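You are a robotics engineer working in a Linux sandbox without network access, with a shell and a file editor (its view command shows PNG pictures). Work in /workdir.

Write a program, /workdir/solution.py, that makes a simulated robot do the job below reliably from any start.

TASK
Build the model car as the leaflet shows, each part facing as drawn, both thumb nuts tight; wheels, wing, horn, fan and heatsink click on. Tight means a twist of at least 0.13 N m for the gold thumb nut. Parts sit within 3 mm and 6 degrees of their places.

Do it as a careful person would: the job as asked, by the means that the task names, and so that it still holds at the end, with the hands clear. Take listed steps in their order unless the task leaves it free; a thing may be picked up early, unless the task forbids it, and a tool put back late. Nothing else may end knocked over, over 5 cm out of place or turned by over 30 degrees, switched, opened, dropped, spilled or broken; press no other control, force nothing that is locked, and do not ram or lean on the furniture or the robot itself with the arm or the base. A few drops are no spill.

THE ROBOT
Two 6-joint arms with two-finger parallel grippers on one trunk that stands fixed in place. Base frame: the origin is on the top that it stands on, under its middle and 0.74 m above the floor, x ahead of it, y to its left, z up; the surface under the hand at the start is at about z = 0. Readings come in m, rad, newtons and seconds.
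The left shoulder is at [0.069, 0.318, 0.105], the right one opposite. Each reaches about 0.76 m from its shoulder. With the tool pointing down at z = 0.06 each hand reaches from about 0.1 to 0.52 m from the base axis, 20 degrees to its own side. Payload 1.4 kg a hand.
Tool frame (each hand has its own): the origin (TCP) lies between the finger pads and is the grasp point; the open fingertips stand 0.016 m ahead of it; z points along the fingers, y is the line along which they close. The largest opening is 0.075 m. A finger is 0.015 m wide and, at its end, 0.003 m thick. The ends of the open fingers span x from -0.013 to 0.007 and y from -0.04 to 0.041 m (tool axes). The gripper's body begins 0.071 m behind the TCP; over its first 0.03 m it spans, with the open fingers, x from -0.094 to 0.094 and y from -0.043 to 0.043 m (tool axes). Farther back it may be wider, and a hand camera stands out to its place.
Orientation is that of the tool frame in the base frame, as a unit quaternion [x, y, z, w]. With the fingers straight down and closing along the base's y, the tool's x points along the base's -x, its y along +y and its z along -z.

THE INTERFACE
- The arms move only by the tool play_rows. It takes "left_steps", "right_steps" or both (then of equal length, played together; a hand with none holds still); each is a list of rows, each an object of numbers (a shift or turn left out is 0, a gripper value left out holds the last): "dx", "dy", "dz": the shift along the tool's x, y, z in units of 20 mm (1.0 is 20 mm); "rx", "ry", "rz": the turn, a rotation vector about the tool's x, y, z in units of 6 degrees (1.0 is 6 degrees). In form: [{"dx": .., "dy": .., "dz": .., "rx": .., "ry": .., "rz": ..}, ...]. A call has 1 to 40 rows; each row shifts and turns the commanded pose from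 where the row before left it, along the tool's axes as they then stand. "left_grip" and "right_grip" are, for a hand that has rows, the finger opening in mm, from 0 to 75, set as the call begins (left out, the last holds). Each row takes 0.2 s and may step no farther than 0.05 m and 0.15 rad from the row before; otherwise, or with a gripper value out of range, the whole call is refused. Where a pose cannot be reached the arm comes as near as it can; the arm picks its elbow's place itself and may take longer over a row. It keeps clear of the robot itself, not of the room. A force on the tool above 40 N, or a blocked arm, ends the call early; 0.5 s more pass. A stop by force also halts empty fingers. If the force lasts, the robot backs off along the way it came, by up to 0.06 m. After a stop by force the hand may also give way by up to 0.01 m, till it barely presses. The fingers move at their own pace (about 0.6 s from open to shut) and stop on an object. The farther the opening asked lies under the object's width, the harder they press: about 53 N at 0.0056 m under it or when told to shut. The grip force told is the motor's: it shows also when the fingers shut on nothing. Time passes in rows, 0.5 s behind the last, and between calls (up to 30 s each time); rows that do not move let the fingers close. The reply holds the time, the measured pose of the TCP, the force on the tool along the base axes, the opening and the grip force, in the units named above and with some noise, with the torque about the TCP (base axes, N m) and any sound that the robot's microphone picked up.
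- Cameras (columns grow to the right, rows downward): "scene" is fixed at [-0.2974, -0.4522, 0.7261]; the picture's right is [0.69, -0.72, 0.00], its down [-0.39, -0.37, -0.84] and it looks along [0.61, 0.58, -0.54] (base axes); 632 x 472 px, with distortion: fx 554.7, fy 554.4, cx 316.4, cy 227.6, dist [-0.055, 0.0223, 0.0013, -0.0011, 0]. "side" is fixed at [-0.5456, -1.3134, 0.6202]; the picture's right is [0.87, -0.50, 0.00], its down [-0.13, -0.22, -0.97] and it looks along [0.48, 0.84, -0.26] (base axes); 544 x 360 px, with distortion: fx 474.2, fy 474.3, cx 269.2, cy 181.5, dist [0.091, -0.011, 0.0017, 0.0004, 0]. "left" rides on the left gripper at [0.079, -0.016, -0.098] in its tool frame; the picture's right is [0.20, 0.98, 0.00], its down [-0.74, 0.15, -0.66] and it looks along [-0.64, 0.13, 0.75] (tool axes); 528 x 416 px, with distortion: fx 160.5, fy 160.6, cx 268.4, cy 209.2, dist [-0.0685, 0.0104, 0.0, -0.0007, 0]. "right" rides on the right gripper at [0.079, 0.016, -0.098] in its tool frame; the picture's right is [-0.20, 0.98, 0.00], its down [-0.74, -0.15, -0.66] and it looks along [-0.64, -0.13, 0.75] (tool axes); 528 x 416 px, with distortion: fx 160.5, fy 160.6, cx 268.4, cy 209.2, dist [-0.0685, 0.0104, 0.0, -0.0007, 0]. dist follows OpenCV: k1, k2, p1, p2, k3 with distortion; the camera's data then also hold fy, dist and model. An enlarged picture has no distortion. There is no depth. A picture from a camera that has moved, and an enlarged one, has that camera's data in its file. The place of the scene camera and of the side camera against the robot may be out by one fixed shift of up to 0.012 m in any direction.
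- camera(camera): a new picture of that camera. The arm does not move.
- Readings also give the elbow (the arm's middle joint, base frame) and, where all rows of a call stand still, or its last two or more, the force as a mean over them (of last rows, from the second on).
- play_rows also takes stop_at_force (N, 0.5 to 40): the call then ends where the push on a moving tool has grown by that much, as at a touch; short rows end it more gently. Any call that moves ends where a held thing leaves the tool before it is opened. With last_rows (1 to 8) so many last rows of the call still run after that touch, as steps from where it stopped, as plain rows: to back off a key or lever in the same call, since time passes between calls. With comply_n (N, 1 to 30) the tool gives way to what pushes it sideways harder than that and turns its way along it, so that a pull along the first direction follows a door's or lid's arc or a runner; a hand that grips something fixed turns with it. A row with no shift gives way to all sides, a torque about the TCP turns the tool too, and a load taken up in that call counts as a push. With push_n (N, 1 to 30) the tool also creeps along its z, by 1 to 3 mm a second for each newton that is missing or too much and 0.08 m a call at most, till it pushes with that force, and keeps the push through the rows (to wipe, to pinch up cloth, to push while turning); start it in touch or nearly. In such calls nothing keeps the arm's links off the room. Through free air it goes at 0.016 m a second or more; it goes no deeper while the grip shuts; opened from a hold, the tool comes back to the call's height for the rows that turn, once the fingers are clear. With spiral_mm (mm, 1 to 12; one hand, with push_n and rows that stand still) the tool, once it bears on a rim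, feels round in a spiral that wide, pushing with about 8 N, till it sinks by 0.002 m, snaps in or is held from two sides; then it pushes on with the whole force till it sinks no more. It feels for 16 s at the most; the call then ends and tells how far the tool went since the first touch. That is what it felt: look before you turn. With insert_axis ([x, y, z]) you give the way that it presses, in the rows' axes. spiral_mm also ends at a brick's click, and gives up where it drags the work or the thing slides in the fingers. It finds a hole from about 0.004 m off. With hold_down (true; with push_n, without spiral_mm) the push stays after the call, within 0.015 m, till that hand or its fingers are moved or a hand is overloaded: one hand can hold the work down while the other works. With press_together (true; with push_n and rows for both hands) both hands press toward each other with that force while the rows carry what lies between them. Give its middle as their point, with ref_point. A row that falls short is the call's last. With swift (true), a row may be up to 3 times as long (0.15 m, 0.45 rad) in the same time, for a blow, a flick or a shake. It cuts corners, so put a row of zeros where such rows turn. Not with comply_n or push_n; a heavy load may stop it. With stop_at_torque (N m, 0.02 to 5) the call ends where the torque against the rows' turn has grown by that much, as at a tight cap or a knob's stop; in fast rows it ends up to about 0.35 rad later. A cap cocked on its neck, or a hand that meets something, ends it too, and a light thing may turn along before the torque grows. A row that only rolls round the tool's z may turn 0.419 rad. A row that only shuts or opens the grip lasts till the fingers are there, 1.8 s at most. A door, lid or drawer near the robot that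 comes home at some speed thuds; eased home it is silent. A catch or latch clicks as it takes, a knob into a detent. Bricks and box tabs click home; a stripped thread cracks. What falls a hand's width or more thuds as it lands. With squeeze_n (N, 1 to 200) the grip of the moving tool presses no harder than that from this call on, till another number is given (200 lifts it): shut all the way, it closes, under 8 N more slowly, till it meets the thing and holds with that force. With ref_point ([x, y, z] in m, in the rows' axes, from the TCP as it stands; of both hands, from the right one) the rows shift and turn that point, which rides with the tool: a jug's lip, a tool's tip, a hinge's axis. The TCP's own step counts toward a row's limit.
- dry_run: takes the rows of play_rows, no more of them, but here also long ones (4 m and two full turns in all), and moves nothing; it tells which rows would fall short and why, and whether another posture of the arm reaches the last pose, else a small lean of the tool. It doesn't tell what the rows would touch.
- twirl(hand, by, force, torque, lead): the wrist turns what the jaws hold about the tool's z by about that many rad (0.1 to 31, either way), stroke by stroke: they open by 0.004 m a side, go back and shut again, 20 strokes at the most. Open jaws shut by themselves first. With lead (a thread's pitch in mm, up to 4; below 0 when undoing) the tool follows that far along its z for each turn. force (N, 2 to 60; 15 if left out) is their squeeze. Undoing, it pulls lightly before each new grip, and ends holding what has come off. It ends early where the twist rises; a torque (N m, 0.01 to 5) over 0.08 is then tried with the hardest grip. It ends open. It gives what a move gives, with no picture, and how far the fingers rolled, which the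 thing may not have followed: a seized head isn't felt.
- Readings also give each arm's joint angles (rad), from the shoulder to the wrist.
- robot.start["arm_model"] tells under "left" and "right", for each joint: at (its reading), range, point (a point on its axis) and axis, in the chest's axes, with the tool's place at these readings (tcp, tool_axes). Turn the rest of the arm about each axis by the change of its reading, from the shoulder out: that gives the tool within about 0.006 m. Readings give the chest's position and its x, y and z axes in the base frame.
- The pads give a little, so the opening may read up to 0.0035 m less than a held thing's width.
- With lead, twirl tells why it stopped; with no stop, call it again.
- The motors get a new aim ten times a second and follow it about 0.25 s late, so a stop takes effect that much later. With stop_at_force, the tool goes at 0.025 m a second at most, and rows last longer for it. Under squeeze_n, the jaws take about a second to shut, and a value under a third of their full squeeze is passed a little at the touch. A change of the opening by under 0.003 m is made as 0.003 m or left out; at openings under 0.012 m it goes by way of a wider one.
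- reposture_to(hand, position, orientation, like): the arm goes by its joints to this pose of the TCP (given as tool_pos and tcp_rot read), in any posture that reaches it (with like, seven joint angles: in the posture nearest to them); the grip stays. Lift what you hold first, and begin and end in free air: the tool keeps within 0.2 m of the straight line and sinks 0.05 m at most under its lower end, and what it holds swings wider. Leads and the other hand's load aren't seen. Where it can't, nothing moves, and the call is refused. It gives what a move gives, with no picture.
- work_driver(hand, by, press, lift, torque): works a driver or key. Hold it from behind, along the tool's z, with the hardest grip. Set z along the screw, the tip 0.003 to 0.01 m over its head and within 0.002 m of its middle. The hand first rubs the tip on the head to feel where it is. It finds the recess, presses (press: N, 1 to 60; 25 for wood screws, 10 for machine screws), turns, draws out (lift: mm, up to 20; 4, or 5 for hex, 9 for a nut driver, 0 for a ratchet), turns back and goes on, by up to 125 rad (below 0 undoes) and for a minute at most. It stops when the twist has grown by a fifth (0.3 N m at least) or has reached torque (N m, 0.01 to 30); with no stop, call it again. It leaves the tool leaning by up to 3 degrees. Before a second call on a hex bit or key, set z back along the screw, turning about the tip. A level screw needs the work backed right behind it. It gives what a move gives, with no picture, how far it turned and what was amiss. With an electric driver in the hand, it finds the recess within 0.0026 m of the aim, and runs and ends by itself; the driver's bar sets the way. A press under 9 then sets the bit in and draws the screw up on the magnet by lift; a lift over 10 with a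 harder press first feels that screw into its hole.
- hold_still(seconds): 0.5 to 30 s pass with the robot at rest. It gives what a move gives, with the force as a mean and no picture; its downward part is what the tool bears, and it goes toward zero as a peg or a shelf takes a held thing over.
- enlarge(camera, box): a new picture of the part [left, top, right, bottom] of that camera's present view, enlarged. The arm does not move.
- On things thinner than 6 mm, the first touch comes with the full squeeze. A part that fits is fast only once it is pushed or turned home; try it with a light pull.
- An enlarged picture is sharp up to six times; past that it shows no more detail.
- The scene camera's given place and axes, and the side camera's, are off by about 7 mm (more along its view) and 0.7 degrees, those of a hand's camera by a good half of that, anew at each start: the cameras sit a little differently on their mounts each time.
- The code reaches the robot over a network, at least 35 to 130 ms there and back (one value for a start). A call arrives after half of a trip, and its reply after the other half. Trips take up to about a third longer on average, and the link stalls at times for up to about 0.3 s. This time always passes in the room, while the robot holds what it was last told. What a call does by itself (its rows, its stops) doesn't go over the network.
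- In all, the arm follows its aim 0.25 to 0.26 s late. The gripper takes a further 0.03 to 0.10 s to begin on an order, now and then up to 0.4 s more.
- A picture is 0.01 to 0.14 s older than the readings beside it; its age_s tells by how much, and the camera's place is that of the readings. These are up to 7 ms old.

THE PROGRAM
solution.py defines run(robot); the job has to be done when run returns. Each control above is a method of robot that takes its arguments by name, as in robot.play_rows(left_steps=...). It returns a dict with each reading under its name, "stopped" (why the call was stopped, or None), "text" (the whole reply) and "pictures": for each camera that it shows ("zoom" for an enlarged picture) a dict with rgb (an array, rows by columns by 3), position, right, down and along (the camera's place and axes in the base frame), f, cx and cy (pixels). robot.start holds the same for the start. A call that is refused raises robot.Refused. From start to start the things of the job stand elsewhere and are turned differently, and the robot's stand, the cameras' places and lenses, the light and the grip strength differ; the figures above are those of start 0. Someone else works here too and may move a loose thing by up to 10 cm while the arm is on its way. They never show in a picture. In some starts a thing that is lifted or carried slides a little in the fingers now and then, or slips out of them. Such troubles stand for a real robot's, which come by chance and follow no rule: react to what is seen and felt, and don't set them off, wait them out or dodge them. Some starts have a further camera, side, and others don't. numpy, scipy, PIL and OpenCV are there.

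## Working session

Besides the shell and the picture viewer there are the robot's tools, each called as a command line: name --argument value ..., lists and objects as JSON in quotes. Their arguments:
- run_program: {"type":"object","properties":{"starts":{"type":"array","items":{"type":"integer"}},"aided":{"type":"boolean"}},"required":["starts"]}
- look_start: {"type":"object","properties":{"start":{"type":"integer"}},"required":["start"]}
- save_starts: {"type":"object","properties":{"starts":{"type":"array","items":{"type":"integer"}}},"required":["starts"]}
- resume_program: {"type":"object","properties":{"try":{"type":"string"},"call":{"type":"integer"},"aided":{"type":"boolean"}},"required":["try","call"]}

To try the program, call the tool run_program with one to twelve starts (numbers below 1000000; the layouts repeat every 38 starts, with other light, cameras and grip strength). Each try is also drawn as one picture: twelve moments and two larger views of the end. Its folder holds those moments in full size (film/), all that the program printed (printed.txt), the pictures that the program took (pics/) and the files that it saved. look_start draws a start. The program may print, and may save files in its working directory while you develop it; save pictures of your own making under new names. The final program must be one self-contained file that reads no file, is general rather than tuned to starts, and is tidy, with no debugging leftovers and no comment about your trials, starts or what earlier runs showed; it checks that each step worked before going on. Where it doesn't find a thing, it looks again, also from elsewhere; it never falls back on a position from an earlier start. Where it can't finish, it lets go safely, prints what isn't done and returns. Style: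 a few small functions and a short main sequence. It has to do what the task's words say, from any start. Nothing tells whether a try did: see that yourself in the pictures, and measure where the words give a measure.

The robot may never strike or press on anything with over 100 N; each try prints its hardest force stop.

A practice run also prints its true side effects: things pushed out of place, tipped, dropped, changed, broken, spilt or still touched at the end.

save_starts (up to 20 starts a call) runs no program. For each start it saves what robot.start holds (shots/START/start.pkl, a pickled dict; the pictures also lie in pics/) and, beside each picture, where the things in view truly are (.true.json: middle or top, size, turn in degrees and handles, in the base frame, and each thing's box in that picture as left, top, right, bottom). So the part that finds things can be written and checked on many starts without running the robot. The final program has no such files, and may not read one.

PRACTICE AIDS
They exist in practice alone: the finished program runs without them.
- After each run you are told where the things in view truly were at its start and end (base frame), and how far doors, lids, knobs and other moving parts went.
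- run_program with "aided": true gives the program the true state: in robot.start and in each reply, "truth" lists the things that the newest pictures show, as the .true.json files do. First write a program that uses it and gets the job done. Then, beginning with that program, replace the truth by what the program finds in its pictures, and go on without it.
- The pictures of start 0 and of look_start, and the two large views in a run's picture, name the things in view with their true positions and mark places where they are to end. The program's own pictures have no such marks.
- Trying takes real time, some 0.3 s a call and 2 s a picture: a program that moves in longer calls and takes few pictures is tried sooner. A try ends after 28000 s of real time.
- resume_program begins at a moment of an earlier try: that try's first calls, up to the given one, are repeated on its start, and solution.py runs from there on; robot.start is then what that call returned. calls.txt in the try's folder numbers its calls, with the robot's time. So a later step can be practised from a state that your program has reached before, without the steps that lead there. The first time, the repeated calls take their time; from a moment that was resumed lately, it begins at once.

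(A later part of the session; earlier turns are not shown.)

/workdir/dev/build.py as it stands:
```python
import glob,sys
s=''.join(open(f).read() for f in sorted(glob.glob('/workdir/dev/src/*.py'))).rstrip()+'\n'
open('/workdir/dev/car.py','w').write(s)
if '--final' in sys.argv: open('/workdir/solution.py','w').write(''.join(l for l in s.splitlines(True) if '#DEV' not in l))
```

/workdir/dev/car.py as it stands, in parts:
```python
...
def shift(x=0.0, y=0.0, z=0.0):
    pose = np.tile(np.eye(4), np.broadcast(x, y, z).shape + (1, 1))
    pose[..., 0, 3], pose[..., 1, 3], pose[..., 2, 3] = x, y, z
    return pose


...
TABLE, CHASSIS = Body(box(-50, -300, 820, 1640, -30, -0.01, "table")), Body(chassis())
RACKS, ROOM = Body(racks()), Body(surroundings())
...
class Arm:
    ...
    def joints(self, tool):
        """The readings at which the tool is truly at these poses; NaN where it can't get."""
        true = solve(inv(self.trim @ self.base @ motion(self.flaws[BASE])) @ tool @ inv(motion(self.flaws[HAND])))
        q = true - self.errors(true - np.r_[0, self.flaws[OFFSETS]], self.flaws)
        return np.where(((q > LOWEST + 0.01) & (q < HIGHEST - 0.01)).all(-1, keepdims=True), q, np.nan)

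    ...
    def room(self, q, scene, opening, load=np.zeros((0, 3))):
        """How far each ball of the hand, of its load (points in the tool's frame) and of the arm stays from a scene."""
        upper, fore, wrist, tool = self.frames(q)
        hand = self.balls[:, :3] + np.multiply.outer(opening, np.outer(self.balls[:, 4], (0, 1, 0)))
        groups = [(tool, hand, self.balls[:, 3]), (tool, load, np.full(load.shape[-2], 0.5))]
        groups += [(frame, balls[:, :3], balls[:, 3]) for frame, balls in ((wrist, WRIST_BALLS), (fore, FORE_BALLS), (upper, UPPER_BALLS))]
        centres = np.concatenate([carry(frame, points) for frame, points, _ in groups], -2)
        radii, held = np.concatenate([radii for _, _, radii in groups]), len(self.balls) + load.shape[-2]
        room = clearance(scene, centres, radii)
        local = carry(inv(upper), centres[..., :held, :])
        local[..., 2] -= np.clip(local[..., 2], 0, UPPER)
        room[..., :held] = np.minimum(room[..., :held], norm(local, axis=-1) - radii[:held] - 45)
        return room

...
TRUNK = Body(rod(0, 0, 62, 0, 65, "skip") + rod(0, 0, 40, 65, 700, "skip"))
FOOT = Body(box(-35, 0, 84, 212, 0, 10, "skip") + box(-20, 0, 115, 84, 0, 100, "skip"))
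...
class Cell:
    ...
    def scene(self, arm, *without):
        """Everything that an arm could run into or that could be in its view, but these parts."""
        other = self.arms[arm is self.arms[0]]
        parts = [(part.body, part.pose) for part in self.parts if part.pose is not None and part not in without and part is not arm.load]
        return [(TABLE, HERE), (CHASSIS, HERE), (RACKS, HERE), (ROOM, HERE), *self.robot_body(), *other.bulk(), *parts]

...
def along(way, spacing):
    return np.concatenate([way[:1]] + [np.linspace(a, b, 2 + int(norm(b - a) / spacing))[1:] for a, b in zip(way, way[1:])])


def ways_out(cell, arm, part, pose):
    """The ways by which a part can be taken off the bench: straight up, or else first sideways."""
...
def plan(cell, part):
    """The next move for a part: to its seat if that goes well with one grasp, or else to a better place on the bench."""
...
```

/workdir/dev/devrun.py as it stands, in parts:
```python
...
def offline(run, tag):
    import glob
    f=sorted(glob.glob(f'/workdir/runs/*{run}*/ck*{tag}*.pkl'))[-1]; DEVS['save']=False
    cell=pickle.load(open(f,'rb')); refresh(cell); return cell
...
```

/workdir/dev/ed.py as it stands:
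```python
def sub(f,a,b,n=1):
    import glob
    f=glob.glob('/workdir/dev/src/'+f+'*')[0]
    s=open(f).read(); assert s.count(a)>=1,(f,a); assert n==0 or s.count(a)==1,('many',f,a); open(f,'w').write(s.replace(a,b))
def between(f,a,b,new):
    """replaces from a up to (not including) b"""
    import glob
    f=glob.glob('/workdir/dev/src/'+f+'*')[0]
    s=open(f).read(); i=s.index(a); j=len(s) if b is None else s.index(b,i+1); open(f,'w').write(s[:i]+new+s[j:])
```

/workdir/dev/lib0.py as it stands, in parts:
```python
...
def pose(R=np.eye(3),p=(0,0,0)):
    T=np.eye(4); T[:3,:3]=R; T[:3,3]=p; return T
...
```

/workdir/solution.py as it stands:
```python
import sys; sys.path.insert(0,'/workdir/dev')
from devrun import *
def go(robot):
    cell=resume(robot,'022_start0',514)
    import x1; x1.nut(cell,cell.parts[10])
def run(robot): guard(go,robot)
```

```bash
cd /workdir && cat >> dev/devrun.py <<'E'
def why(cell,arm,part,pose,way,slack=8,top=6,wanted=None):
    G=(pose@part.folds[:,None]@part.grasps); W=np.broadcast_to(part.widths,G.shape[:2]); m=np.ones(G.shape[:2],bool)&(True if wanted is None else wanted); G=G[m]; W=np.minimum(W[m]+slack,75)
    Q=np.array([arm.joints(shift(*o)@G) for o in along(np.array(way,float),12)]); ok=~np.isnan(Q[...,0]).any(0); print(arm.name,'reachable at 0:',(~np.isnan(Q[0,:,0])).sum(),'all way:',ok.sum(),'of',len(G))
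    if not ok.any(): return
    sc=cell.scene(arm,part); Q=Q[:,ok]; G=G[ok]; W=W[ok]; R=np.array([arm.room(q,sc,W) for q in Q]); nf=arm.balls[:,4].nonzero()[0].size; R[...,nf:]-=3; best=R.min((0,2))
    names={id(TABLE):'TABLE',id(CHASSIS):'CHASSIS',id(RACKS):'RACKS',id(ROOM):'ROOM',id(TRUNK):'TRUNK',id(FOOT):'FOOT'}
    for i in np.argsort(-best)[:top]:
        k,b=np.unravel_index(R[:,i].argmin(),R[:,i].shape); r=[arm.room(Q[k,i],[e],W[i])[b] for e in sc]; e=sc[np.argmin(r)]
        print('  room',best[i].round(1),'tilt',np.degrees(np.arccos(-G[i,2,2])).round(),'step',k,'ball',b,'finger' if b<nf else arm.balls[b,:3] if b<len(arm.balls) else 'arm',('SELF' if arm.room(Q[k,i],[],W[i])[b]<=min(r) else names.get(id(e[0]),getattr(e[0],'name','other'))),np.degrees(Q[k,i]).round(),'own',arm.room(Q[0,i],[(part.body,pose)],W[i]).min().round(1))
E
cat > /tmp/f.py <<'E'
import sys; sys.path.insert(0,'/workdir/dev')
from devrun import *
cell=offline('022','done_strap'); part=cell.parts[10]; part.pose[2,3]=0
for arm in cell.arms: print(ways_out(cell,arm,part,part.pose)); why(cell,arm,part,part.pose,[(0,0,0),(0,0,40)])
E
python3 /tmp/f.py
```

```text
[[(0, 0, 0), (0, 0, 40)]]
left reachable at 0: 611 all way: 561 of 2160
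  room -2.3 tilt 36.0 step 4 ball 48 finger SELF [ 99.  -3. 138.  74.  11. -18.] own 3.8
  room -3.8 tilt 36.0 step 0 ball 72 [  83.    -15.46 -103.  ] SELF [ 89.   7. 140.  63.   9. -14.] own -0.8
  room -4.0 tilt 36.0 step 4 ball 48 finger SELF [ 99.  -3. 139.  73.  11. -18.] own 3.7
  room -4.1 tilt 24.0 step 0 ball 72 [  83.    -15.46 -103.  ] SELF [ 86.  -8. 144.  61.   7. -18.] own -1.1
  room -4.3 tilt 24.0 step 0 ball 72 [  83.    -15.46 -103.  ] SELF [ 86.  -8. 145.  61.   7. -18.] own -1.3
  room -4.5 tilt 36.0 step 0 ball 72 [  83.    -15.46 -103.  ] SELF [ 88.   6. 140.  63.   9. -14.] own -1.5
[[(0, 0, 0), (0, 0, 40)]]
right reachable at 0: 118 all way: 111 of 2160
  room -34.2 tilt 84.0 step 1 ball 73 [  50.      9.42 -118.  ] TABLE [ 71.  69.  59. -27. -64.  -7.] own 3.8
  room -35.0 tilt 96.0 step 0 ball 74 [  15.      4.71 -118.  ] TABLE [ 77.  64.  89. -71. -28.   7.] own 3.8
  room -35.0 tilt 96.0 step 0 ball 74 [  15.      4.71 -118.  ] TABLE [ 72.  69.  78. -67. -47.  11.] own 3.8
  room -35.1 tilt 96.0 step 4 ball 50 finger other [ 73.  63.  79. -63. -47.  11.] own 3.8
  room -35.2 tilt 96.0 step 4 ball 62 [-57.   0. -74.] other [ 77.  58.  90. -66. -28.   7.] own 3.8
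  room -35.9 tilt 96.0 step 4 ball 73 [  50.      9.42 -118.  ] TABLE [ 77.  58.  89. -65. -27.   7.] own 3.8
```

```bash
cd /workdir/dev && python3 - <<'E'
from ed import *
sub('50',"- radii[:held] - 45)","- radii[:held] - 34)")
E
python3 build.py; cat > /tmp/f.py <<'E'
import sys; sys.path.insert(0,'/workdir/dev')
from devrun import *
cell=offline('022','done_strap')
for part in cell.parts[10:]:
    try: plan(cell,part)
    except Trouble as t: print(t)
    part.pose=part.seat
E
python3 /tmp/f.py
```

```text
[0 t0 c2]   direct thumb nut inf ideal 1.15 [3.16  inf]
[0 t0 c2]   plan thumb nut left total 8.16 [-129.5  -248.04] way [ 0.  0. 40.] width 22 tilt 24.0 awk 1.91 1.33 1.07
[0 t0 c3]   direct thumb nut 3.01 ideal 1.16 [2.13  inf]
[0 t0 c3]   plan thumb nut left total 3.01 seat way [ 0.  0. 40.] width 22 tilt 0.0 awk 0.53 1.6 0.88
[0 t0 c3]   direct wing 7.03 ideal 5.82 [6.68 6.17]
[0 t0 c3]   plan wing left total 7.03 seat way [ 0.  0. 40.] width 2.2 tilt 24.0 awk 5.61 1.07 0.35
[0 t0 c6]   direct aerial 0.79 ideal 0.43 [0.43  inf]
[0 t0 c6]   plan aerial left total 0.79 seat way [ 0.  0. 35.] width 4.4 tilt 12.0 awk 0.07 0.36 0.36
[0 t0 c8]   direct body post 0.97 ideal 0.42 [0.61  inf]
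[0 t0 c8]   plan body post left total 0.97 seat way [ 0.  0. 35.] width 6.9 tilt 12.0 awk 0.07 0.54 0.36
[0 t0 c9]   direct body post 1.2 ideal 0.42 [0.62  inf]
[0 t0 c9]   plan body post left total 1.2 seat way [ 0.  0. 35.] width 6.9 tilt 24.0 awk 0.27 0.55 0.37
[0 t0 c10]   direct wheel 4.99 ideal 2.49 [3.41 3.42]
[0 t0 c10]   plan wheel left total 4.99 seat way [ 0.  0. 35.] width 58 tilt 60.0 awk 2.25 2.14 0.6
[0 t0 c12]   direct wheel 1.57 ideal 0.62 [1.22 1.22]
[0 t0 c12]   plan wheel right total 1.57 seat way [ 0.  0. 35.] width 58 tilt 36.0 awk 0.62 0.6 0.35
[0 t0 c13]   direct wheel 9.1 ideal 4.85 [8.63 8.64]
[0 t0 c13]   plan wheel left total 9.1 seat way [ 0.  0. 35.] width 58 tilt 120.0 awk 7.39 1.28 0.44
[0 t0 c14]   direct wheel inf ideal 7.24 [8.9  5.92]
no grasp takes the wheel to its seat
```

```bash
cd /workdir; ls; ls dev dev/src; wc -l dev/src/*; cat solution.py; ls runs | tail -5
```

```text
dev
pics
runs
shots
solution.py
start0
dev:
__pycache__
bench.pkl
build.py
cal.py
cal_005_start0.pkl
cal_005_start11.pkl
cal_005_start25.pkl
cal_005_start4.pkl
cal_009_start0.pkl
calib.pkl
calib_data.py
calib_test.py
car.py
chassis.pkl
chassis2.pkl
chassis3.pkl
devrun.py
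ed.py
fit2.py
fit3.py
fit4.py
fit_bench.py
fit_chassis.py
fit_finger.py
fit_parts.py
layouts.json
lg
lib0.py
metric.py
mock.py
mont.py
mv
ortho.py
plot.py
res
sag.py
sfm.py
shapefit.py
show.py
src
starts.py
t1.py
t2.py
t3.py
t4.py
t5.py
t6.py
t7.py
t8.py
t9.py
trc.py
x1.py

dev/src:
10_geometry.py
20_kinematics.py
30_models.py
40_vision.py
45_dev.py
50_arm.py
60_cell.py
70_survey.py
80_plan.py
90_handle.py
  201 dev/src/10_geometry.py
   32 dev/src/20_kinematics.py
  134 dev/src/30_models.py
  174 dev/src/40_vision.py
   23 dev/src/45_dev.py
  242 dev/src/50_arm.py
  175 dev/src/60_cell.py
  106 dev/src/70_survey.py
   83 dev/src/80_plan.py
  155 dev/src/90_handle.py
 1325 total
import sys; sys.path.insert(0,'/workdir/dev')
from devrun import *
def go(robot):
    cell=resume(robot,'022_start0',514)
    import x1; x1.nut(cell,cell.parts[10])
def run(robot): guard(go,robot)
020_start0
021_start0
022_start0
023_start0
024_start0
```

```bash
cd /workdir/dev/src; cat 10_geometry.py 20_kinematics.py 30_models.py
```

```text
import itertools

import cv2
import numpy as np
from scipy.spatial.transform import Rotation

cv2.setNumThreads(1)
inv, norm, rad = np.linalg.inv, np.linalg.norm, np.radians


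class Trouble(Exception):
    """A step did not work out."""


# ---------------------------------------------------------------- geometry

def shift(x=0.0, y=0.0, z=0.0):
    pose = np.tile(np.eye(4), np.broadcast(x, y, z).shape + (1, 1))
    pose[..., 0, 3], pose[..., 1, 3], pose[..., 2, 3] = x, y, z
    return pose


def turn(axis, angle):
    i, j = (("xyz".index(axis) + k) % 3 for k in (1, 2))
    pose = np.tile(np.eye(4), np.shape(angle) + (1, 1))
    pose[..., i, i] = pose[..., j, j] = np.cos(angle)
    pose[..., j, i], pose[..., i, j] = np.sin(angle), -np.sin(angle)
    return pose


def motion(step):
    """The pose of a shift and a rotation vector."""
    step = np.asarray(step, float)
    pose = shift(step[..., 0], step[..., 1], step[..., 2])
    pose[..., :3, :3] = Rotation.from_rotvec(step[..., 3:]).as_matrix()
    return pose


def step_of(pose):
    turns = Rotation.from_matrix(pose[..., :3, :3].reshape(-1, 3, 3)).as_rotvec()
    return np.concatenate([pose[..., :3, 3], turns.reshape(pose.shape[:-2] + (3,))], -1)


def gap(a, b):
    """Distance (mm) and angle (degrees) between two poses."""
    cosine = ((a[..., :3, :3] * b[..., :3, :3]).sum((-1, -2)) - 1) / 2
    return norm(a[..., :3, 3] - b[..., :3, 3], axis=-1), np.degrees(np.arccos(np.clip(cosine, -1, 1)))


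def carry(pose, points):
    return np.asarray(points) @ pose[..., :3, :3].swapaxes(-1, -2) + pose[..., None, :3, 3]


def unit(v):
    return v / (norm(v, axis=-1, keepdims=True) + 1e-9)


def spread(*sigmas):
    """Covariance of a pose from three shifts (mm) and three turns (degrees)."""
    return np.diag(np.r_[sigmas[:3], rad(sigmas[3:])] ** 2)


def adjoint(pose):
    """Takes a small motion from a frame's own axes to those in which its pose is given."""
    rot, out = pose[:3, :3], np.zeros((6, 6))
    out[:3, :3] = out[3:, 3:] = rot
    out[:3, 3:] = np.cross(pose[:3, 3], rot.T).T
    return out


# ---------------------------------------------------------------- shapes

class Solid:
    """A convex body between two polygons; a round one shows no edges along its side."""

    def __init__(self, foot, top, paint, round_=False, fillet=0.0):
        self.corners, self.paint, self.round, self.fillet = np.r_[foot, top], paint, round_, fillet
        n, i = len(foot), np.arange(len(foot))
        j, middle = (i + 1) % n, self.corners.mean(0)
        caps = [np.cross(ring[1] - ring[0], ring[2] - ring[1]) for ring in (foot, top)]
        normals = unit(np.r_[np.cross(foot[j] - foot, top - foot), caps])
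        anchors = np.r_[foot, foot[:1], top[:1]]
        self.normals = normals * np.sign(((anchors - middle) * normals).sum(1))[:, None]
        self.levels = (self.normals * anchors).sum(1)
        self.ends = self.corners[np.c_[np.r_[i, i + n, i], np.r_[j, j + n, i + n]]]
        self.sides = np.c_[np.r_[i, i, i], np.r_[0 * i + n, 0 * i + n + 1, (i - 1) % n]]
        self.smooth = np.repeat([False, False, round_], n)

    def at(self, pose):
        return Solid(*np.split(carry(pose, self.corners), 2), self.paint, self.round, self.fillet)


def prism(outline, z0, z1, paint, top=None, round_=False):
    rings = [np.c_[ring, np.full(len(ring), z)] for ring, z in ((outline, z0), (outline if top is None else top, z1))]
    return [Solid(*rings, paint, round_)]


def along_x(outline, x0, x1, paint):
    return [Solid(*(np.c_[np.full(len(outline), x), outline] for x in (x0, x1)), paint)]


def oblong(x, y, length, width):
    return np.array([(-1, -1), (1, -1), (1, 1), (-1, 1)]) * (length / 2, width / 2) + (x, y)


def box(x, y, length, width, z0, z1, paint):
    return prism(oblong(x, y, length, width), z0, z1, paint)


def rod(x, y, radius, z0, z1, paint, top_radius=None):
    angles = np.linspace(0, 2 * np.pi, 32 if radius > 9.5 else 16, endpoint=False)
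    ring = np.c_[np.cos(angles), np.sin(angles)] * 2 / (1 + np.cos(angles[1] / 2))
    return prism(ring * radius + (x, y), z0, z1, paint, ring * (top_radius or radius) + (x, y), True)


def hole(x, y, radius, z, paint="any"):
    return rod(x, y, radius, z - 0.1, z + 0.1, paint)


def rim(x, y, length, width, profile, paint):
    """Four walls round a seat of that size; the profile gives (distance from the seat, height)."""
    rings = np.array([np.c_[oblong(x, y, length + 2 * out, width + 2 * out), np.full(4, z)] for out, z in profile])
    return [Solid(rings[:, k - 1], rings[:, k], paint) for k in range(4)]


def filleted(radius, solids):
    return [Solid(*np.split(solid.corners, 2), solid.paint, solid.round, radius) for solid in solids]


def moved(pose, solids):
    return [solid.at(pose) for solid in solids]


def across(y, z, solids):
    """Lays upright solids along x."""
    return moved(shift(0, y, z) @ turn("y", np.pi / 2), solids)


def mirrored(solids):
    return solids + moved(np.diag([-1, 1, 1, 1]), solids)


class Body:
    """Solids that move as one."""

    def __init__(self, solids):
        self.solids, self.corners = solids, np.concatenate([solid.corners for solid in solids])
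        self.lows, self.highs = (np.array([end(solid.corners, 0) for solid in solids]) for end in (np.min, np.max))
        self.low, self.high = self.lows.min(0), self.highs.max(0)
        self.middle, self.radius = (self.low + self.high) / 2, norm(self.high - self.low) / 2

    def skin(self, spacing):
        """Points along all edges, about that far apart."""
        ends = np.concatenate([solid.ends for solid in self.solids])
        points = np.concatenate([np.linspace(a, b, 2 + int(norm(b - a) / spacing)) for a, b in ends])
        points = points[np.argsort(-norm(points - self.middle, axis=1), kind="stable")]
        return points[np.unique(np.round(points / spacing), axis=0, return_index=True)[1]]


def cast(scene, eye, rays):
    """First hit of each ray in a scene of (body, pose): how far along it, the paint and the normal."""
    reach, paints = np.full(len(rays), np.inf), np.full(len(rays), "any", "U8")
    normals, lengths = np.zeros((len(rays), 3)), norm(rays, axis=1)
    for body, pose in scene:
        start, ways = (eye - pose[:3, 3]) @ pose[:3, :3], rays @ pose[:3, :3]
        middles, sizes = (body.lows + body.highs) / 2 - start, ((body.highs - body.lows) ** 2).sum(1) / 4
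        passing = np.maximum(middles @ ways.T / lengths, 0) ** 2 >= ((middles ** 2).sum(1) - sizes)[:, None]
        for k in np.flatnonzero(passing.any(1)):
            solid, near = body.solids[k], np.flatnonzero(passing[k])
            slope = ways[near] @ solid.normals.T
            cuts = (solid.levels - solid.normals @ start) / np.where(slope == 0, 1e-12, slope)
            entries = np.where(slope < 0, cuts, -np.inf)
            entry = entries.max(1)
            hit = (entry > 0) & (entry < np.minimum(np.where(slope < 0, np.inf, cuts).min(1), reach[near]))
            reach[near[hit]], paints[near[hit]] = entry[hit], solid.paint
            normals[near[hit]] = solid.normals[entries[hit].argmax(1)] @ pose[:3, :3].T
    return reach, paints, normals


def clearance(scene, centres, radii, enough=20.0):
    """How far each ball stays from everything in a scene, up to what is enough."""
    points, radii = centres.reshape(-1, 3), np.broadcast_to(radii, centres.shape[:-1]).ravel()
    room = np.full(len(points), enough)
    for body, pose in scene:
        local = (points - pose[:3, 3]) @ pose[:3, :3]
        near = np.flatnonzero(outside(local, body.low, body.high) < room + radii)
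        local = local[near]
        for solid, low, high in zip(body.solids, body.lows, body.highs) if len(near) else ():
            bound = outside(local, low, high) - radii[near]
            close = np.flatnonzero(bound < room[near])
            if len(close):
                beyond = (local[close] @ solid.normals.T - solid.levels).max(1) - radii[near[close]]
                room[near[close]] = np.minimum(room[near[close]], np.where(beyond < -radii[near[close]], beyond, np.maximum(beyond, bound[close])))
    return room.reshape(centres.shape[:-1])


def outside(points, low, high):
    excess = points - np.clip(points, low, high)
    return np.sqrt(np.einsum("ij,ij->i", excess, excess))


# ---------------------------------------------------------------- the arm's links

SHOULDER, UPPER, FORE, CRANK, WRIST = 20.0, 264.0, 252.24, 0.2402, 74.0
TOOL = shift(44.0, 0, 166.3)
LOWEST = np.array([-2.0, -1.536, 0.4, -1.536, -1.536, -2.059])
HIGHEST = np.array([2.0, 2.059, 3.054, 1.536, 1.536, 2.059])


def links(q):
    """Frames of the upper arm, the forearm, the wrist and the tool, from the arm's foot."""
    q = np.moveaxis(np.asarray(q), -1, 0)
    upper = turn("z", q[0]) @ shift(SHOULDER) @ turn("y", q[1])
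    fore = upper @ shift(z=UPPER) @ turn("y", q[2] - CRANK)
    wrist = fore @ shift(z=FORE) @ turn("y", q[3] + CRANK) @ shift(z=WRIST)
    return upper, fore, wrist, wrist @ turn("x", q[4]) @ turn("z", q[5]) @ TOOL


def solve(tool):
    """Joint angles for tool poses given from the arm's foot; NaN where they are too far away."""
    centre = (tool @ inv(TOOL))[..., :3, 3]
    swing = np.arctan2(centre[..., 1], centre[..., 0])
    rot = turn("z", -swing) @ tool
    pitch = np.arctan2(rot[..., 0, 2], rot[..., 2, 2]) % (2 * np.pi)
    out = norm(centre[..., :2], axis=-1) - SHOULDER - WRIST * np.sin(pitch)
    up = centre[..., 2] - WRIST * np.cos(pitch)
    cosine = (out ** 2 + up ** 2 - UPPER ** 2 - FORE ** 2) / (2 * UPPER * FORE)
    bend = np.arccos(np.where(np.abs(cosine) < 1, cosine, np.nan))
    lean = np.arctan2(out, up) - np.arctan2(FORE * np.sin(bend), UPPER + FORE * np.cos(bend))
    return np.stack([swing, lean, bend + CRANK, pitch - lean - bend - CRANK, -np.arcsin(np.clip(rot[..., 1, 2], -1, 1)),
                     np.arctan2(rot[..., 1, 0], rot[..., 1, 1])], -1)


# ---------------------------------------------------------------- the kit and the bench
# The world frame lies on the bench under the middle of the chassis: x away from the robot, y to the car's front.

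PAINTS = dict(any=(np.nan,) * 3, skip=(np.nan,) * 3, table=(170, 170, 170), deck=(62, 62, 66), black=(45, 45, 48),
              rim=(135, 137, 145), blue=(25, 90, 165), steel=(np.nan,) * 3, wood=(160, 120, 70), white=(185, 182, 172),
              red=(165, 35, 42), yellow=(205, 165, 40), green=(50, 130, 70), orange=(205, 100, 48), gold=(165, 125, 45),
              purple=(110, 45, 150), lime=(160, 185, 45), foam=(70, 70, 76))
DECK, FRONT, REAR, AXLE = 33.0, 112.0, -155.0, 54.0
HERE = np.eye(4)


def chassis():
    half = [(40, -198), (57.5, -92), (57.5, 91.5), (42, 182)]
    solids = prism(np.r_[half, np.array(half[::-1]) * (-1, 1)], DECK - 2.5, DECK, "deck")
    for bay in (-28, -7, 48, 96), (31, -42, 36, 42), (31, 14, 28, 38), (31, 68, 22, 42), (2, -126, 42, 32):
        solids += rim(*bay, np.add([(0, 0), (0, 5.6), (2.3, 8), (2.3, 0)], (0, DECK)), "rim")
    for y in 52, -66:
        solids += rod(-28, y, 4.8, DECK, DECK + 23.8, "blue") + rod(-28, y, 2.5, DECK + 23.8, DECK + 38.6, "steel")
    solids += rod(46, -82, 5.7, DECK, DECK + 16.1, "black") + hole(46, -82, 2.75, DECK + 16.1)
    solids += mirrored(rod(30, 160, 6.9, DECK, DECK + 14, "black") + hole(30, 160, 3.75, DECK + 14))
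    solids += mirrored(rod(25, -188, 5.3, DECK, DECK + 62, "black") + rod(25, -188, 2.9, DECK + 62, DECK + 70.2, "black"))
    for y in FRONT, REAR:
        solids += mirrored(box(50, y, 6, 15, DECK, DECK + 28, "blue") + across(
            y, AXLE, rod(0, 0, 5.85, 53, 64, "blue") + rod(0, 0, 7.25, 64, 69.7, "steel") + rod(0, 0, 3, 69.7, 85, "steel")))
    solids += across(REAR, AXLE, rod(0, 0, 21.5, -39, -33, "white") + rod(0, 0, 3.4, -47, 47, "steel"))
    solids += mirrored(prism(np.array([(9, 95.9), (47, 99.9), (47, 102.1), (9, 98.1)]), DECK + 8.4, DECK + 10.6, "skip"))
    solids += box(0, FRONT, 94, 11.5, DECK + 10, DECK + 13.4, "black") + box(0, -0.5, 131.3, 174.5, 0, DECK - 3.5, "wood")
    return solids + mirrored(box(62, 70, 8, 30, DECK - 3.5, DECK + 3, "skip") + box(62, -70, 8, 30, DECK - 3.5, DECK + 3, "skip"))


def racks():
    solids = box(85, 310, 60, 150, 0, 4, "wood") + box(90, -326, 150, 135, 0, 4, "wood") + box(-145, 0, 28, 120, 0, 2, "wood")
    solids += [solid for y in (260, 310, 360) for solid in rod(85, y, 8, 4, 20.5, "wood")]
    return solids + box(-145, 35, 27, 8, 2, 10, "white") + box(-145, -35, 27, 8, 2, 10, "white")


def surroundings():
    """Room that the hands keep out of: the leaflet, the walls, the corner with the mug, and the neighbouring job."""
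    leaflet = along_x([(-210, 0), (205, 0), (205, 1), (-210, 1)], 156, 353, "skip")[0].corners
    ridge = leaflet + (0, 0, 267) + np.where(leaflet[:, :1] < 200, (131, 0, 0), 0)
    return ([Solid(leaflet[[0, 1, 5, 4]], ridge[[0, 1, 5, 4]], "skip")] + box(403, 0, 100, 2400, 0, 900, "skip")
            + box(0, 560, 1400, 100, 0, 900, "skip") + rod(265, 420, 42, 0, 102, "skip") + box(265, 365, 40, 45, 10, 92, "skip")
            + rod(292, -422, 36, 0, 205, "skip") + box(-20, -600, 200, 160, 0, 12, "skip")
            + box(-10, -850, 230, 380, 0, 90, "skip") + box(240, -850, 240, 440, 0, 330, "skip"))


TABLE, CHASSIS = Body(box(-50, -300, 820, 1640, -30, -0.01, "table")), Body(chassis())
RACKS, ROOM = Body(racks()), Body(surroundings())


class Part:
    """A part of the kit. Its own frame lies in its underside; it goes home along that frame's -z.

    seat: its pose on the car. folds: in how many turns about z it looks the same. grips: (point, closing axis, width).
    entry: how far from its seat it first meets the car. push: the force that takes it home.
    tints: the colours that give it away. slot: its pose in a rack, if it has one."""

    def __init__(self, name, solids, seat, folds, grips, entry, push, tints, slot=None, drop=0, lean=180):
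        self.name, self.body, self.seat, self.entry, self.push = name, Body(solids), seat, entry, push
        self.tints, self.slot, self.drop, self.folds = tints.split(), slot, drop, turn("z", np.arange(folds) * 2 * np.pi / folds)
        self.pose, self.fitted, self.skin = slot, False, self.body.skin(9)
        self.body.name = name  #DEV
        grasps = []
        for (point, axis, width), flip, pitch, depth in itertools.product(grips, (0, np.pi), rad(np.arange(0, 360, 12)), (6, 10, 13)):
            frame = turn("z", np.pi / 2) if axis == "x" else HERE if axis == "y" else turn("x", np.arctan2(axis[2], axis[1]))
            frame = frame @ turn("y", pitch) @ turn("z", flip)
            if flip == 0 or folds % 2 or any(point[:2]):
                awkward = (np.arccos(-frame[2, 2]) / 0.8) ** 2 + (depth - 6) ** 2 / 30 + norm(point[:2]) / 15
                grasps.append((shift(*point) @ frame @ shift(3 - 0.4 * depth, 0, -depth), width, awkward))
        self.grasps, self.widths, self.awkward = (np.array(column) for column in zip(*grasps))
        self.final = -self.grasps[:, 2, 2] > np.cos(rad(lean + 1))

    @property
    def middle(self):
        return carry(self.pose, [self.body.middle])[0]


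def heatsink():
    def arch(y):
        return np.sqrt(19.6 ** 2 - y ** 2) - 11.4

    fins = [solid for y in np.arange(-3.5, 4) * 3.75 for solid in box(0, y, 30, 1.4, arch(y) - 1, 17, "blue")]
    ys = np.linspace(-14.6, 14.6, 5)
    return fins + [solid for a, b in zip(ys, ys[1:]) for solid in along_x(
        [(a, arch(a) - 1.5), (b, arch(b) - 1.5), (b, arch(b)), (a, arch(a))], -15, 15, "blue")]


def kit():
    """The parts in the leaflet's order."""
    servo = filleted(1, box(0, 0, 20, 40, 0, 28, "black")) + box(0, 0, 20.3, 40.3, 8.5, 20, "red") + rod(0, 10, 3, 28, 34, "gold")
    controller = filleted(1.2, box(0, 0, 34, 40, 0, 20, "green")) + rim(0, 0, 29, 29, [(0, 20), (0, 22), (2.4, 24), (2.4, 20)], "green")
    motor = box(0, 0, 40, 30, 0, 14, "black") + across(0, 26, rod(0, 0, 18, -25, 25, "steel") + rod(0, 0, 16, 25, 27.5, "black")
                                                       + rod(0, 0, 1.5, -34, -25, "steel") + rod(0, 0, 8, -41, -34, "gold"))
    battery = filleted(2, box(0, 0, 46, 94, 0, 24, "orange")) + box(0, 0, 37, 86.5, 24, 24.1, "black")
    corner = np.array([(14, 12), (12, 14), (-12, 14), (-14, 12)])
    fan = prism(np.r_[corner, -corner], 0, 12, "black") + hole(0, 0, 12.35, 12)
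    horn = rod(0, 0, 8, 0, 11, "purple") + hole(0, 0, 3.4, 11)
    horn += prism(np.array([(-24, -2.4), (-6, -4.4), (-6, 4.4), (-24, 2.4)]), 7.8, 11, "purple")
    side = np.array([(62, -18.5), (62, 6), (41, 17.3), (21, 23.3)])
    bumper = prism(np.r_[side, [(0, 25.2)], side[::-1] * (-1, 1)], 0, 15, "foam") + mirrored(hole(30, 0, 7.5, 15))
    end = 8.5 * np.c_[np.cos(np.linspace(0, np.pi, 7)), np.sin(np.linspace(0, np.pi, 7))] + (0, 60.5)
    strap = prism(np.r_[end, -end], 0, 4, "red") + hole(0, 59, 2.9, 4) + hole(0, -59, 2.9, 4)
    nut = rod(0, 0, 6.5, 0, 4.7, "gold") + rod(0, 0, 11, 4.7, 14, "gold") + hole(0, 0, 3, 14)
    wing = box(0, 1.7, 140.6, 37.6, 0, 2.5, "lime") + along_x([(-17, 0), (-18.2, 2.8), (-26.2, 14.4), (-27.8, 13.2)], -70.3, 70.3, "lime")
    wing += mirrored(along_x([(-26.8, 0), (20.4, 0), (20.4, 8), (-1.3, 21.5), (-28.5, 21.5)], 70.3, 72.5, "lime") + hole(25, 0, 3.25, 2.5))
    aerial = rod(0, 0, 2.2, 0, 105.5, "orange") + rod(0, 0, 3, 105.5, 112, "black")
    post = rod(0, 0, 3.45, 0, 70, "blue") + rod(0, 0, 6.45, 47, 49.7, "blue")
    wheel = rod(0, 0, 28.3, 0, 25, "black") + hole(0, 0, 22.6, 0, "white") + hole(0, 0, 22.6, 25, "white")
    parts = [
        Part("servo", servo, shift(31, 68, DECK), 1, [((0, 0, 19), "x", 20), ((0, 0, 19), "y", 40)], 8, 5, "dark red"),
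        Part("receiver", filleted(1.5, box(0, 0, 26, 36, 0, 17, "yellow")), shift(31, 14, DECK), 2,
             [((0, 0, 12.5), "x", 26), ((0, 0, 12.5), "y", 36)], 8, 5, "yellow", drop=2),
        Part("speed controller", controller, shift(31, -42, DECK), 2, [((0, 0, 15), "x", 34), ((0, 0, 15), "y", 40)], 8, 5, "green"),
        Part("motor", motor, shift(2, -126, DECK), 1, [((0, 0, 26), "y", 36), ((0, 0, 32), "x", 52.5)], 8, 5, "yellow dark"),
        Part("battery", battery, shift(-28, -7, DECK), 2, [((0, y, 15), "x", 46) for y in (0, 14, 30)], 8, 5, "orange"),
        Part("fan", fan, shift(31, -42, DECK + 20), 4, [((0, 0, 8.5), "x", 28)], 4, 15, "dark orange"),
        Part("horn", horn, shift(31, 78, DECK + 28), 1, [((0, 0, 6), "y", 16)], 6, 15, "purple"),
        Part("heatsink", heatsink(), shift(2, -126, DECK + 37.3), 2, [((0, 0, 11), "x", 30), ((0, 0, 10), "y", 27.7)], 7, 15, "blue"),
        Part("bumper", bumper, shift(0, 160, DECK), 1, [((0, 3.3, 8), "y", 43.7)], 14, 5, "dark"),
        Part("strap", strap, shift(-28, -7, DECK + 24), 2, [((0, 0, 2), "x", 17)], 15, 3, "red", shift(-145, 0, 10), 4)]
    parts += [Part("thumb nut", nut, shift(-28, y, DECK + 28), 24, [((0, 0, 9.5), "y", 22)], 11, 5, "yellow", lean=0) for y in (52, -66)]
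    parts += [Part("wing", wing, shift(0, -188, DECK + 62), 1, [((0, -22.8, 9), (0, 4, 3), 2.2), ((71.4, -10, 13), "x", 2.2), ((-71.4, -10, 13), "x", 2.2)],
                   8, 15, "lime"),
              Part("aerial", aerial, shift(46, -82, DECK + 2), 24, [((0, 0, z), "y", 4.4) for z in (50, 70, 90)], 15, 5, "orange",
                   shift(85, 260, 5))]
    parts += [Part("body post", post, shift(x, 160, DECK + 2), 24, [((0, 0, z), "y", 6.9) for z in (35, 60)], 13, 5, "blue",
                   shift(85, y, 5)) for x, y in ((30, 310), (-30, 360))]
    for out, x in (-1, 50), (1, 130):
        facing = turn("y", out * np.pi / 2)
        parts += [Part("wheel", wheel, shift(out * 69.7, y, AXLE) @ facing, 24, [((0, 0, z), "y", 58) for z in (12.5, 18)], 16, 20, "dark",
                       shift(x - out * 12.5, slot, 34) @ facing) for y, slot in ((FRONT, -291), (REAR, -360))]
    return parts
```

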